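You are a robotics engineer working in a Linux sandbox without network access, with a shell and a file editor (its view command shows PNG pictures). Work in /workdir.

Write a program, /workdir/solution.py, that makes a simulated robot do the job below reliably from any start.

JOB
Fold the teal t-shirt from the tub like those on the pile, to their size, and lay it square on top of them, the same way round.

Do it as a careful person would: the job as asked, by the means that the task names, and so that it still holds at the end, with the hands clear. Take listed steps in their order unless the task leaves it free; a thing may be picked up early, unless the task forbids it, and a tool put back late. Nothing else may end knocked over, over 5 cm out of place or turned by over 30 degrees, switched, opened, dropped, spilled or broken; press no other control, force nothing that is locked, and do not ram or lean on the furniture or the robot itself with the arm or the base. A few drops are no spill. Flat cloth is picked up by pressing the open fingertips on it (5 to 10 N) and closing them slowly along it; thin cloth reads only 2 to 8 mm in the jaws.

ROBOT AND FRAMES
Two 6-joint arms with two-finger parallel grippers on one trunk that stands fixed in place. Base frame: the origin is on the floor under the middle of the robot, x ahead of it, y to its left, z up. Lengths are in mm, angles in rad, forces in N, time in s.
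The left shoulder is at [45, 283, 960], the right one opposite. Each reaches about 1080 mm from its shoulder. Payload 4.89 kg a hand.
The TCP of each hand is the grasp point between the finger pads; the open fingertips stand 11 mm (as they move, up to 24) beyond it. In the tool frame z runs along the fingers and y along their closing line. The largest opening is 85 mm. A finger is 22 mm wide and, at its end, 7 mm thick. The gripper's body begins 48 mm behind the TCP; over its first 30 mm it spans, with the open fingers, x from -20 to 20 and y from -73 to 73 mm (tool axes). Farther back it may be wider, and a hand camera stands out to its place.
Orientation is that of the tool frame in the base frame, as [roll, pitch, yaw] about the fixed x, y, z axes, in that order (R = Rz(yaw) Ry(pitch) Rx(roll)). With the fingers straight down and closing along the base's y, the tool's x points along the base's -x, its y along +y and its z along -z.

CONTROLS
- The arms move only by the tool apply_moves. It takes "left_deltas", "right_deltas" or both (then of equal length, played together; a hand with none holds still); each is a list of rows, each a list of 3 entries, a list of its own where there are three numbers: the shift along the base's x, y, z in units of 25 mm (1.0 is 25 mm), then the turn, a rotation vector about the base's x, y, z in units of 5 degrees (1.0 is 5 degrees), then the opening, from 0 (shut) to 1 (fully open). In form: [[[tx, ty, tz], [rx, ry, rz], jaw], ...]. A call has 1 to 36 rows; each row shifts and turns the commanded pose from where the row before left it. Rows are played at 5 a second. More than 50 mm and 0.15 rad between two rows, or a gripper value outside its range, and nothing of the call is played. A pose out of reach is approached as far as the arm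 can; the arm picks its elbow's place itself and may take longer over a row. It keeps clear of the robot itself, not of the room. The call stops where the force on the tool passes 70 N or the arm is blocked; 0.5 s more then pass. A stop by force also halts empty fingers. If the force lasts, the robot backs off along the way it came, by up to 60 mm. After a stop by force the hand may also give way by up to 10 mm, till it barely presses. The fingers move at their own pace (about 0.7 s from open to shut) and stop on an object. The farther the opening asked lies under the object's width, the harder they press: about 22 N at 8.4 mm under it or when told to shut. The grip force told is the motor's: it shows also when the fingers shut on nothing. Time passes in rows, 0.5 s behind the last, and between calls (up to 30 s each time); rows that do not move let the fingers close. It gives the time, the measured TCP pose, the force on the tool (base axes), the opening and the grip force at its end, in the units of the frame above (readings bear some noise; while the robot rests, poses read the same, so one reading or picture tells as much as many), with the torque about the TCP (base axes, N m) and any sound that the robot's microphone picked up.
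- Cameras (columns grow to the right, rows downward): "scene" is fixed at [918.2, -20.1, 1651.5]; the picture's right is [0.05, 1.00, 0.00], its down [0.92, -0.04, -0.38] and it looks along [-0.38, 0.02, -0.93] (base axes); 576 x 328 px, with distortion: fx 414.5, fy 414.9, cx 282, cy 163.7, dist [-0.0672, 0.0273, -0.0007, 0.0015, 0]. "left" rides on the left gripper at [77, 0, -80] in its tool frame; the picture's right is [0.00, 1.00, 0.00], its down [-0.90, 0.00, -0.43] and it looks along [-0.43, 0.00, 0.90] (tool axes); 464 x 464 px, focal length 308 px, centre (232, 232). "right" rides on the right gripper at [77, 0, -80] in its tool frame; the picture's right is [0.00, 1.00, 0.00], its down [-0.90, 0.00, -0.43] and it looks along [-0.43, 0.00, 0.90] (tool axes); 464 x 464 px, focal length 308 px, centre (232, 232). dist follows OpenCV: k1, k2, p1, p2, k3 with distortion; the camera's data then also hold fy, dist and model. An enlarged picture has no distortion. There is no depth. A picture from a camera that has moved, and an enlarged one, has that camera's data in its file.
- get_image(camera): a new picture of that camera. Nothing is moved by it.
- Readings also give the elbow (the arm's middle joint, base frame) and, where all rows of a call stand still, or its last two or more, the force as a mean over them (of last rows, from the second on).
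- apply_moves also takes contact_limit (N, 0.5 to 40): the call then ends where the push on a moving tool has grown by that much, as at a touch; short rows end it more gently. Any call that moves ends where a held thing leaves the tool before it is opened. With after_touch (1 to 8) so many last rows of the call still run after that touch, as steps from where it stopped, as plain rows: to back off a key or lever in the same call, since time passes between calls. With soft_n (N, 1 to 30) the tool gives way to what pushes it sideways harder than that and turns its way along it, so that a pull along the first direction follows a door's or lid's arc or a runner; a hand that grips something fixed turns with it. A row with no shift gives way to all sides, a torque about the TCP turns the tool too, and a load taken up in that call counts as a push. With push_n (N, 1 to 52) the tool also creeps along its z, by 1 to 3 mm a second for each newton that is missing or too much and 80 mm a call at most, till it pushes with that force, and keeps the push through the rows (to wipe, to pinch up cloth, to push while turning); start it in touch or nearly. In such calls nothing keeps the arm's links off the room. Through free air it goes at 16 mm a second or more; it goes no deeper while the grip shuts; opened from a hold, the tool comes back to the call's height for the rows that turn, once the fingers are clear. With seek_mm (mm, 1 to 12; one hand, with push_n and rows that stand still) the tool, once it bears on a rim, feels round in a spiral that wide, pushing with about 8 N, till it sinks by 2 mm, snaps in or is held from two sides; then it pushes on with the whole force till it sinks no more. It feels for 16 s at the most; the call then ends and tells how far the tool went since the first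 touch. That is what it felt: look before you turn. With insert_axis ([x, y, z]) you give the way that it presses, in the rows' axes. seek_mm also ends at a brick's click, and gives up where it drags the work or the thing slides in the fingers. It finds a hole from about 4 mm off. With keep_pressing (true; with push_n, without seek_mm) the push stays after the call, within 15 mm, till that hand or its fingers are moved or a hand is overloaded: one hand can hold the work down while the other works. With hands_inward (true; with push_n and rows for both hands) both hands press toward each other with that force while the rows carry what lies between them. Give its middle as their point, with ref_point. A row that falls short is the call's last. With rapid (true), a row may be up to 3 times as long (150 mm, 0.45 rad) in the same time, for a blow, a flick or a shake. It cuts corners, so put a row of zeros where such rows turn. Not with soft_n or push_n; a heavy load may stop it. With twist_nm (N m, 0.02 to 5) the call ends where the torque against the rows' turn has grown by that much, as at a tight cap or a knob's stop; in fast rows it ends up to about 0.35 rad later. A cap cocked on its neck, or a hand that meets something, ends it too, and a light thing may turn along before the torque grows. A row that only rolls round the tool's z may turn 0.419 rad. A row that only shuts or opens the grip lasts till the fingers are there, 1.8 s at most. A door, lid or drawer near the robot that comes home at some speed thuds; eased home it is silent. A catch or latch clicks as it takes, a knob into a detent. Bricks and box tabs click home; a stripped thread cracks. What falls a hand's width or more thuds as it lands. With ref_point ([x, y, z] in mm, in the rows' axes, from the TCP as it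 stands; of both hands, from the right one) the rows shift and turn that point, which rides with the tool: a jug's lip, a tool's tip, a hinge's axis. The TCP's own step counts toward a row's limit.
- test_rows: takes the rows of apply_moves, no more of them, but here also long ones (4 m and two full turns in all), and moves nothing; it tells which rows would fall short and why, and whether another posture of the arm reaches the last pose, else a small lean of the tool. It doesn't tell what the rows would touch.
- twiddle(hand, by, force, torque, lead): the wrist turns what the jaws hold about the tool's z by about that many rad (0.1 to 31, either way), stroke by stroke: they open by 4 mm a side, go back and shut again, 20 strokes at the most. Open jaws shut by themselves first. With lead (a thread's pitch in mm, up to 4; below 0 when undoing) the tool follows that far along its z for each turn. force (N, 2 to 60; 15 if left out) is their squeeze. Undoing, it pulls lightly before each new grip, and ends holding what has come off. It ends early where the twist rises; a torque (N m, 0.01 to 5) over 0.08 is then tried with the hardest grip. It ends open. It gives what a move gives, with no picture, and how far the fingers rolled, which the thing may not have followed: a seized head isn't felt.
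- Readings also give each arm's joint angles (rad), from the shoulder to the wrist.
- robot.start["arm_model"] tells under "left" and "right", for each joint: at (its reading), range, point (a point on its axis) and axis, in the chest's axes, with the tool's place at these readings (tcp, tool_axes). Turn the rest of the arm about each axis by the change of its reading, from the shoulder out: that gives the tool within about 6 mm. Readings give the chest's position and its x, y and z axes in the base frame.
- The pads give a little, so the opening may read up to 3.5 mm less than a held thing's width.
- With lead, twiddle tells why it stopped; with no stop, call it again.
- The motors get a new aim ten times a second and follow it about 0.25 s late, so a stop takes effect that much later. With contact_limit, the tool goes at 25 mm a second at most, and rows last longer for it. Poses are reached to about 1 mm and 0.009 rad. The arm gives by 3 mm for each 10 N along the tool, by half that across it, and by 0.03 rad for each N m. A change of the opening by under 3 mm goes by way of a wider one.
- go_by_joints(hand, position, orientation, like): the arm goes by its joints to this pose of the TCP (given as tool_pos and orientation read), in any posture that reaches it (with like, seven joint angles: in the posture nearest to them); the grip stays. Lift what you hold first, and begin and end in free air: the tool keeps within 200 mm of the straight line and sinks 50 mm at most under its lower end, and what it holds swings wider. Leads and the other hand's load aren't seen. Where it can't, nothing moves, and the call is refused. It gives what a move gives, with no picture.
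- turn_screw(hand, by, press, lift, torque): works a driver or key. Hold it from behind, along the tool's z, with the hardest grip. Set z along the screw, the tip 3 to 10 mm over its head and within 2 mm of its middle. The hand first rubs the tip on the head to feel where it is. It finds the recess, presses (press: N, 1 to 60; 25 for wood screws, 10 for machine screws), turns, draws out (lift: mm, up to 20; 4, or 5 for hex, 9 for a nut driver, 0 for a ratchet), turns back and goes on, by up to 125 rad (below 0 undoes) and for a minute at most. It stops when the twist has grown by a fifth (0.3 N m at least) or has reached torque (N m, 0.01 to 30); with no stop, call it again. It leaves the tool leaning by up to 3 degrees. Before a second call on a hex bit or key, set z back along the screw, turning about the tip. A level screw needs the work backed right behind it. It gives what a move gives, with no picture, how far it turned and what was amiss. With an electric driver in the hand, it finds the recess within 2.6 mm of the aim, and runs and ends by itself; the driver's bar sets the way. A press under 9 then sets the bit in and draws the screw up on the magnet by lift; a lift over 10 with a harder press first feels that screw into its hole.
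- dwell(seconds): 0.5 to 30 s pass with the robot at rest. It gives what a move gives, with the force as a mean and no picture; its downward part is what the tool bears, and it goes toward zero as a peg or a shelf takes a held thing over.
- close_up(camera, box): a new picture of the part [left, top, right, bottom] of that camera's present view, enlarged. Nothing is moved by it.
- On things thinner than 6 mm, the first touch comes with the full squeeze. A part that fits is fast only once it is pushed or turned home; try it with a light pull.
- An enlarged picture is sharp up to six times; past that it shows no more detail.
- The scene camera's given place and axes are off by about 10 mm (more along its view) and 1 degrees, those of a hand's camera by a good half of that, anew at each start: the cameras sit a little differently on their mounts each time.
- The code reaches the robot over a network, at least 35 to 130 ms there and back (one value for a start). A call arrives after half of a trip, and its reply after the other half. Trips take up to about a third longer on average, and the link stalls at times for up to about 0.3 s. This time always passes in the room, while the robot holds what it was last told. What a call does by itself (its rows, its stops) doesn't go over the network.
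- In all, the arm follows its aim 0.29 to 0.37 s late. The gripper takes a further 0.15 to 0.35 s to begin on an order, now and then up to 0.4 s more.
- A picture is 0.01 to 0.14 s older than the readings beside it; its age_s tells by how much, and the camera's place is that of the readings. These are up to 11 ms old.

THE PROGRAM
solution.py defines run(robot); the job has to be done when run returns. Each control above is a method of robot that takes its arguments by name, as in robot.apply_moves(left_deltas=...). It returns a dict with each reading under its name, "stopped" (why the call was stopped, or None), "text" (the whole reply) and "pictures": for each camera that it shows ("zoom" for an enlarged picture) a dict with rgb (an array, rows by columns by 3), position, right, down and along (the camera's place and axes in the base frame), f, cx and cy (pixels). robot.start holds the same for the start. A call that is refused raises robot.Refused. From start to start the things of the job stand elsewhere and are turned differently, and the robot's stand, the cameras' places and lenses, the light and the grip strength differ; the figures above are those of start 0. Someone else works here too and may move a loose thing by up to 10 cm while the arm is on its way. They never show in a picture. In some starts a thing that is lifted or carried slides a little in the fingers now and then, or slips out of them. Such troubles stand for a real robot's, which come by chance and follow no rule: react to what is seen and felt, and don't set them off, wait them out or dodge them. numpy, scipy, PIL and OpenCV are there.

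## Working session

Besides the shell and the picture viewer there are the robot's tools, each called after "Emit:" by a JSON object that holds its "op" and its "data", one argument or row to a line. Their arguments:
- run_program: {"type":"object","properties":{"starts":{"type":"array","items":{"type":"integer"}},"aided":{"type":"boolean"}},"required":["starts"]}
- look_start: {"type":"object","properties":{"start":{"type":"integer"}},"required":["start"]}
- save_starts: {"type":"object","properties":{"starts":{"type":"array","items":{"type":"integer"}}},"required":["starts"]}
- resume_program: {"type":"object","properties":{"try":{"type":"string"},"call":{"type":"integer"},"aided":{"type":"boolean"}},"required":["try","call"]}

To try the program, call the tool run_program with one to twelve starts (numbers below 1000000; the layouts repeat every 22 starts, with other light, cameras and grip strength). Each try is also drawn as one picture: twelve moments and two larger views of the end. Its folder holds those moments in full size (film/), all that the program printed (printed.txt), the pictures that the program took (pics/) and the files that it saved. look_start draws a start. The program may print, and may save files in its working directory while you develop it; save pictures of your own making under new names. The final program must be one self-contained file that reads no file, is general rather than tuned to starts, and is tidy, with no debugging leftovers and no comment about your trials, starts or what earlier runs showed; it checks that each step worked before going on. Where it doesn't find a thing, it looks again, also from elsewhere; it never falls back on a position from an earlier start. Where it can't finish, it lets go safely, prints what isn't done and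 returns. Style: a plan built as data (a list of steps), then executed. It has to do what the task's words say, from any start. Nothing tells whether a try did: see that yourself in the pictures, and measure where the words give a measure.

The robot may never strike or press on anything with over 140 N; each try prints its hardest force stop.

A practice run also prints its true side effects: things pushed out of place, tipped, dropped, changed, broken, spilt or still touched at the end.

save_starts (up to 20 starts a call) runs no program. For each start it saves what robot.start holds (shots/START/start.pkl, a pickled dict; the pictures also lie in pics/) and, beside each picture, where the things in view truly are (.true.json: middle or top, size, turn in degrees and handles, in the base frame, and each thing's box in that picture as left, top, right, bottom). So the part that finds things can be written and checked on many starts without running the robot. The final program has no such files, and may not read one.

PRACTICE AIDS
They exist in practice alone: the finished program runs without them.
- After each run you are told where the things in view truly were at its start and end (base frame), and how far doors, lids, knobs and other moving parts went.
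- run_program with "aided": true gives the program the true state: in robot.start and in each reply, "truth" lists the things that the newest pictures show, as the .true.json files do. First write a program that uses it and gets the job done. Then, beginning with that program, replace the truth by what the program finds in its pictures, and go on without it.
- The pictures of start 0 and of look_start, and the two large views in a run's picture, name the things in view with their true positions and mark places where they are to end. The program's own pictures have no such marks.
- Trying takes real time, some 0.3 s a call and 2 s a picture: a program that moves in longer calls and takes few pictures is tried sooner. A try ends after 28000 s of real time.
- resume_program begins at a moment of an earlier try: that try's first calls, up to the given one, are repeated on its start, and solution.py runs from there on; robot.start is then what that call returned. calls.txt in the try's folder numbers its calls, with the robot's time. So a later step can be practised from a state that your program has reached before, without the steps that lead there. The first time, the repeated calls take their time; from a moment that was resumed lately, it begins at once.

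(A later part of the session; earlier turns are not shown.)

View /workdir/pics/m2.png

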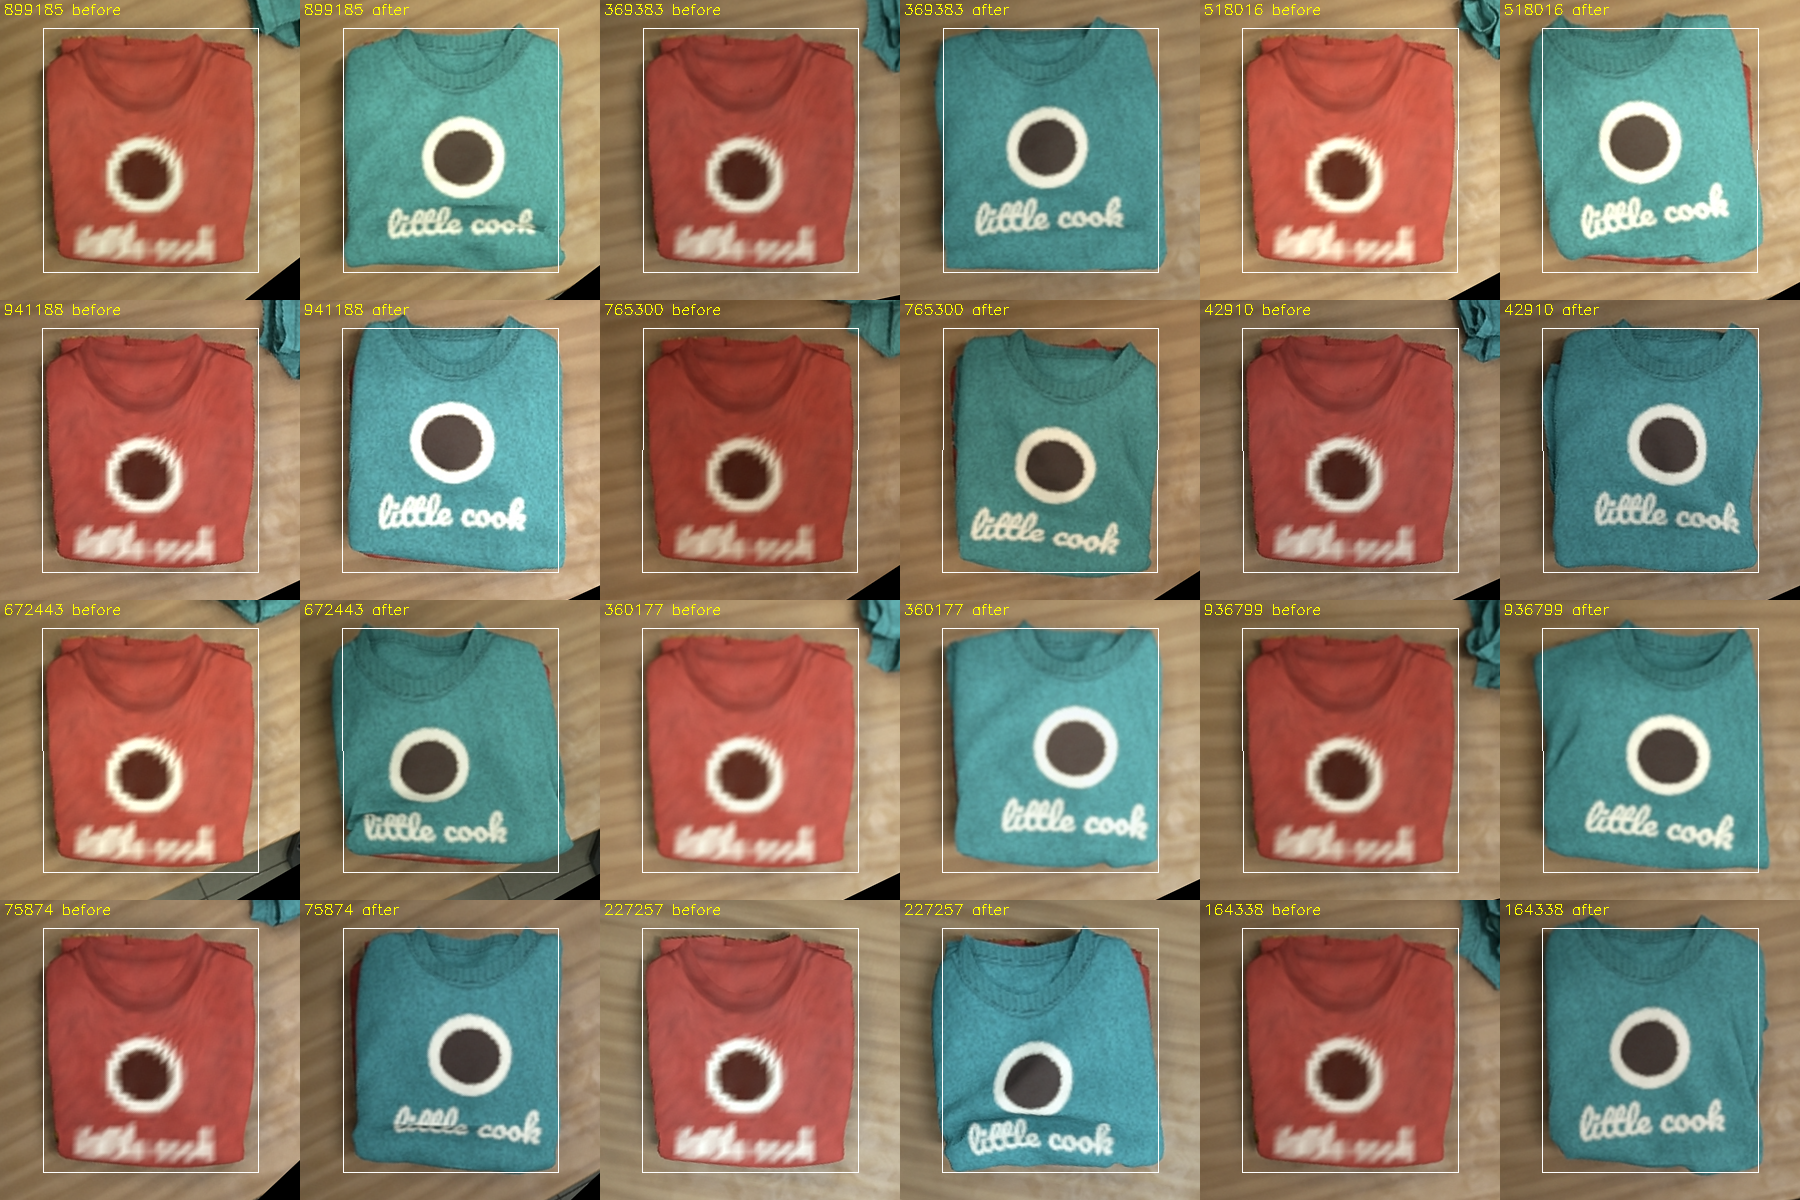

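```bash
cd /workdir; for d in runs/030_start*; do cmp -s solution.py $d/solution.py && echo "$d same: $(tr '\n' '|' < $d/printed.txt)"; done; grep -nE "open\(|pickle|imwrite|truth|np\.load|np\.save" solution.py | grep -v "is_open\|lay_open"
```

```text
runs/030_start164338 same: Could not fold the shirt in half: the folded shirt has not the pile's size and shape|The shirt lies folded on the pile.|
runs/030_start227257 same: Could not lay the shirt out face down: the shirt will not lie open|Could not lay the shirt on the pile: the folded shirt has not the pile's size and shape|The shirt lies folded on the pile.|
runs/030_start360177 same: The shirt lies folded on the pile.|
runs/030_start369383 same: Could not lay the shirt out face down: the right hand lost the cloth|The shirt lies folded on the pile.|
runs/030_start42910 same: The shirt lies folded on the pile.|
runs/030_start518016 same: The shirt lies folded on the pile.|
runs/030_start672443 same: Could not feel the table: the table was not felt where it was seen|The shirt lies folded on the pile.|
runs/030_start75874 same: The shirt lies folded on the pile.|
runs/030_start765300 same: The shirt lies folded on the pile.|
runs/030_start899185 same: The shirt lies folded on the pile.|
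runs/030_start936799 same: Could not lay the shirt out face down: the shirt will not lie open|Could not lay the shirt out face down: the shirt will not lie open|Could not lay the shirt out face down: the shirt will not lie open|The shirt lies folded on the pile.|
runs/030_start941188 same: The shirt lies folded on the pile.|
```

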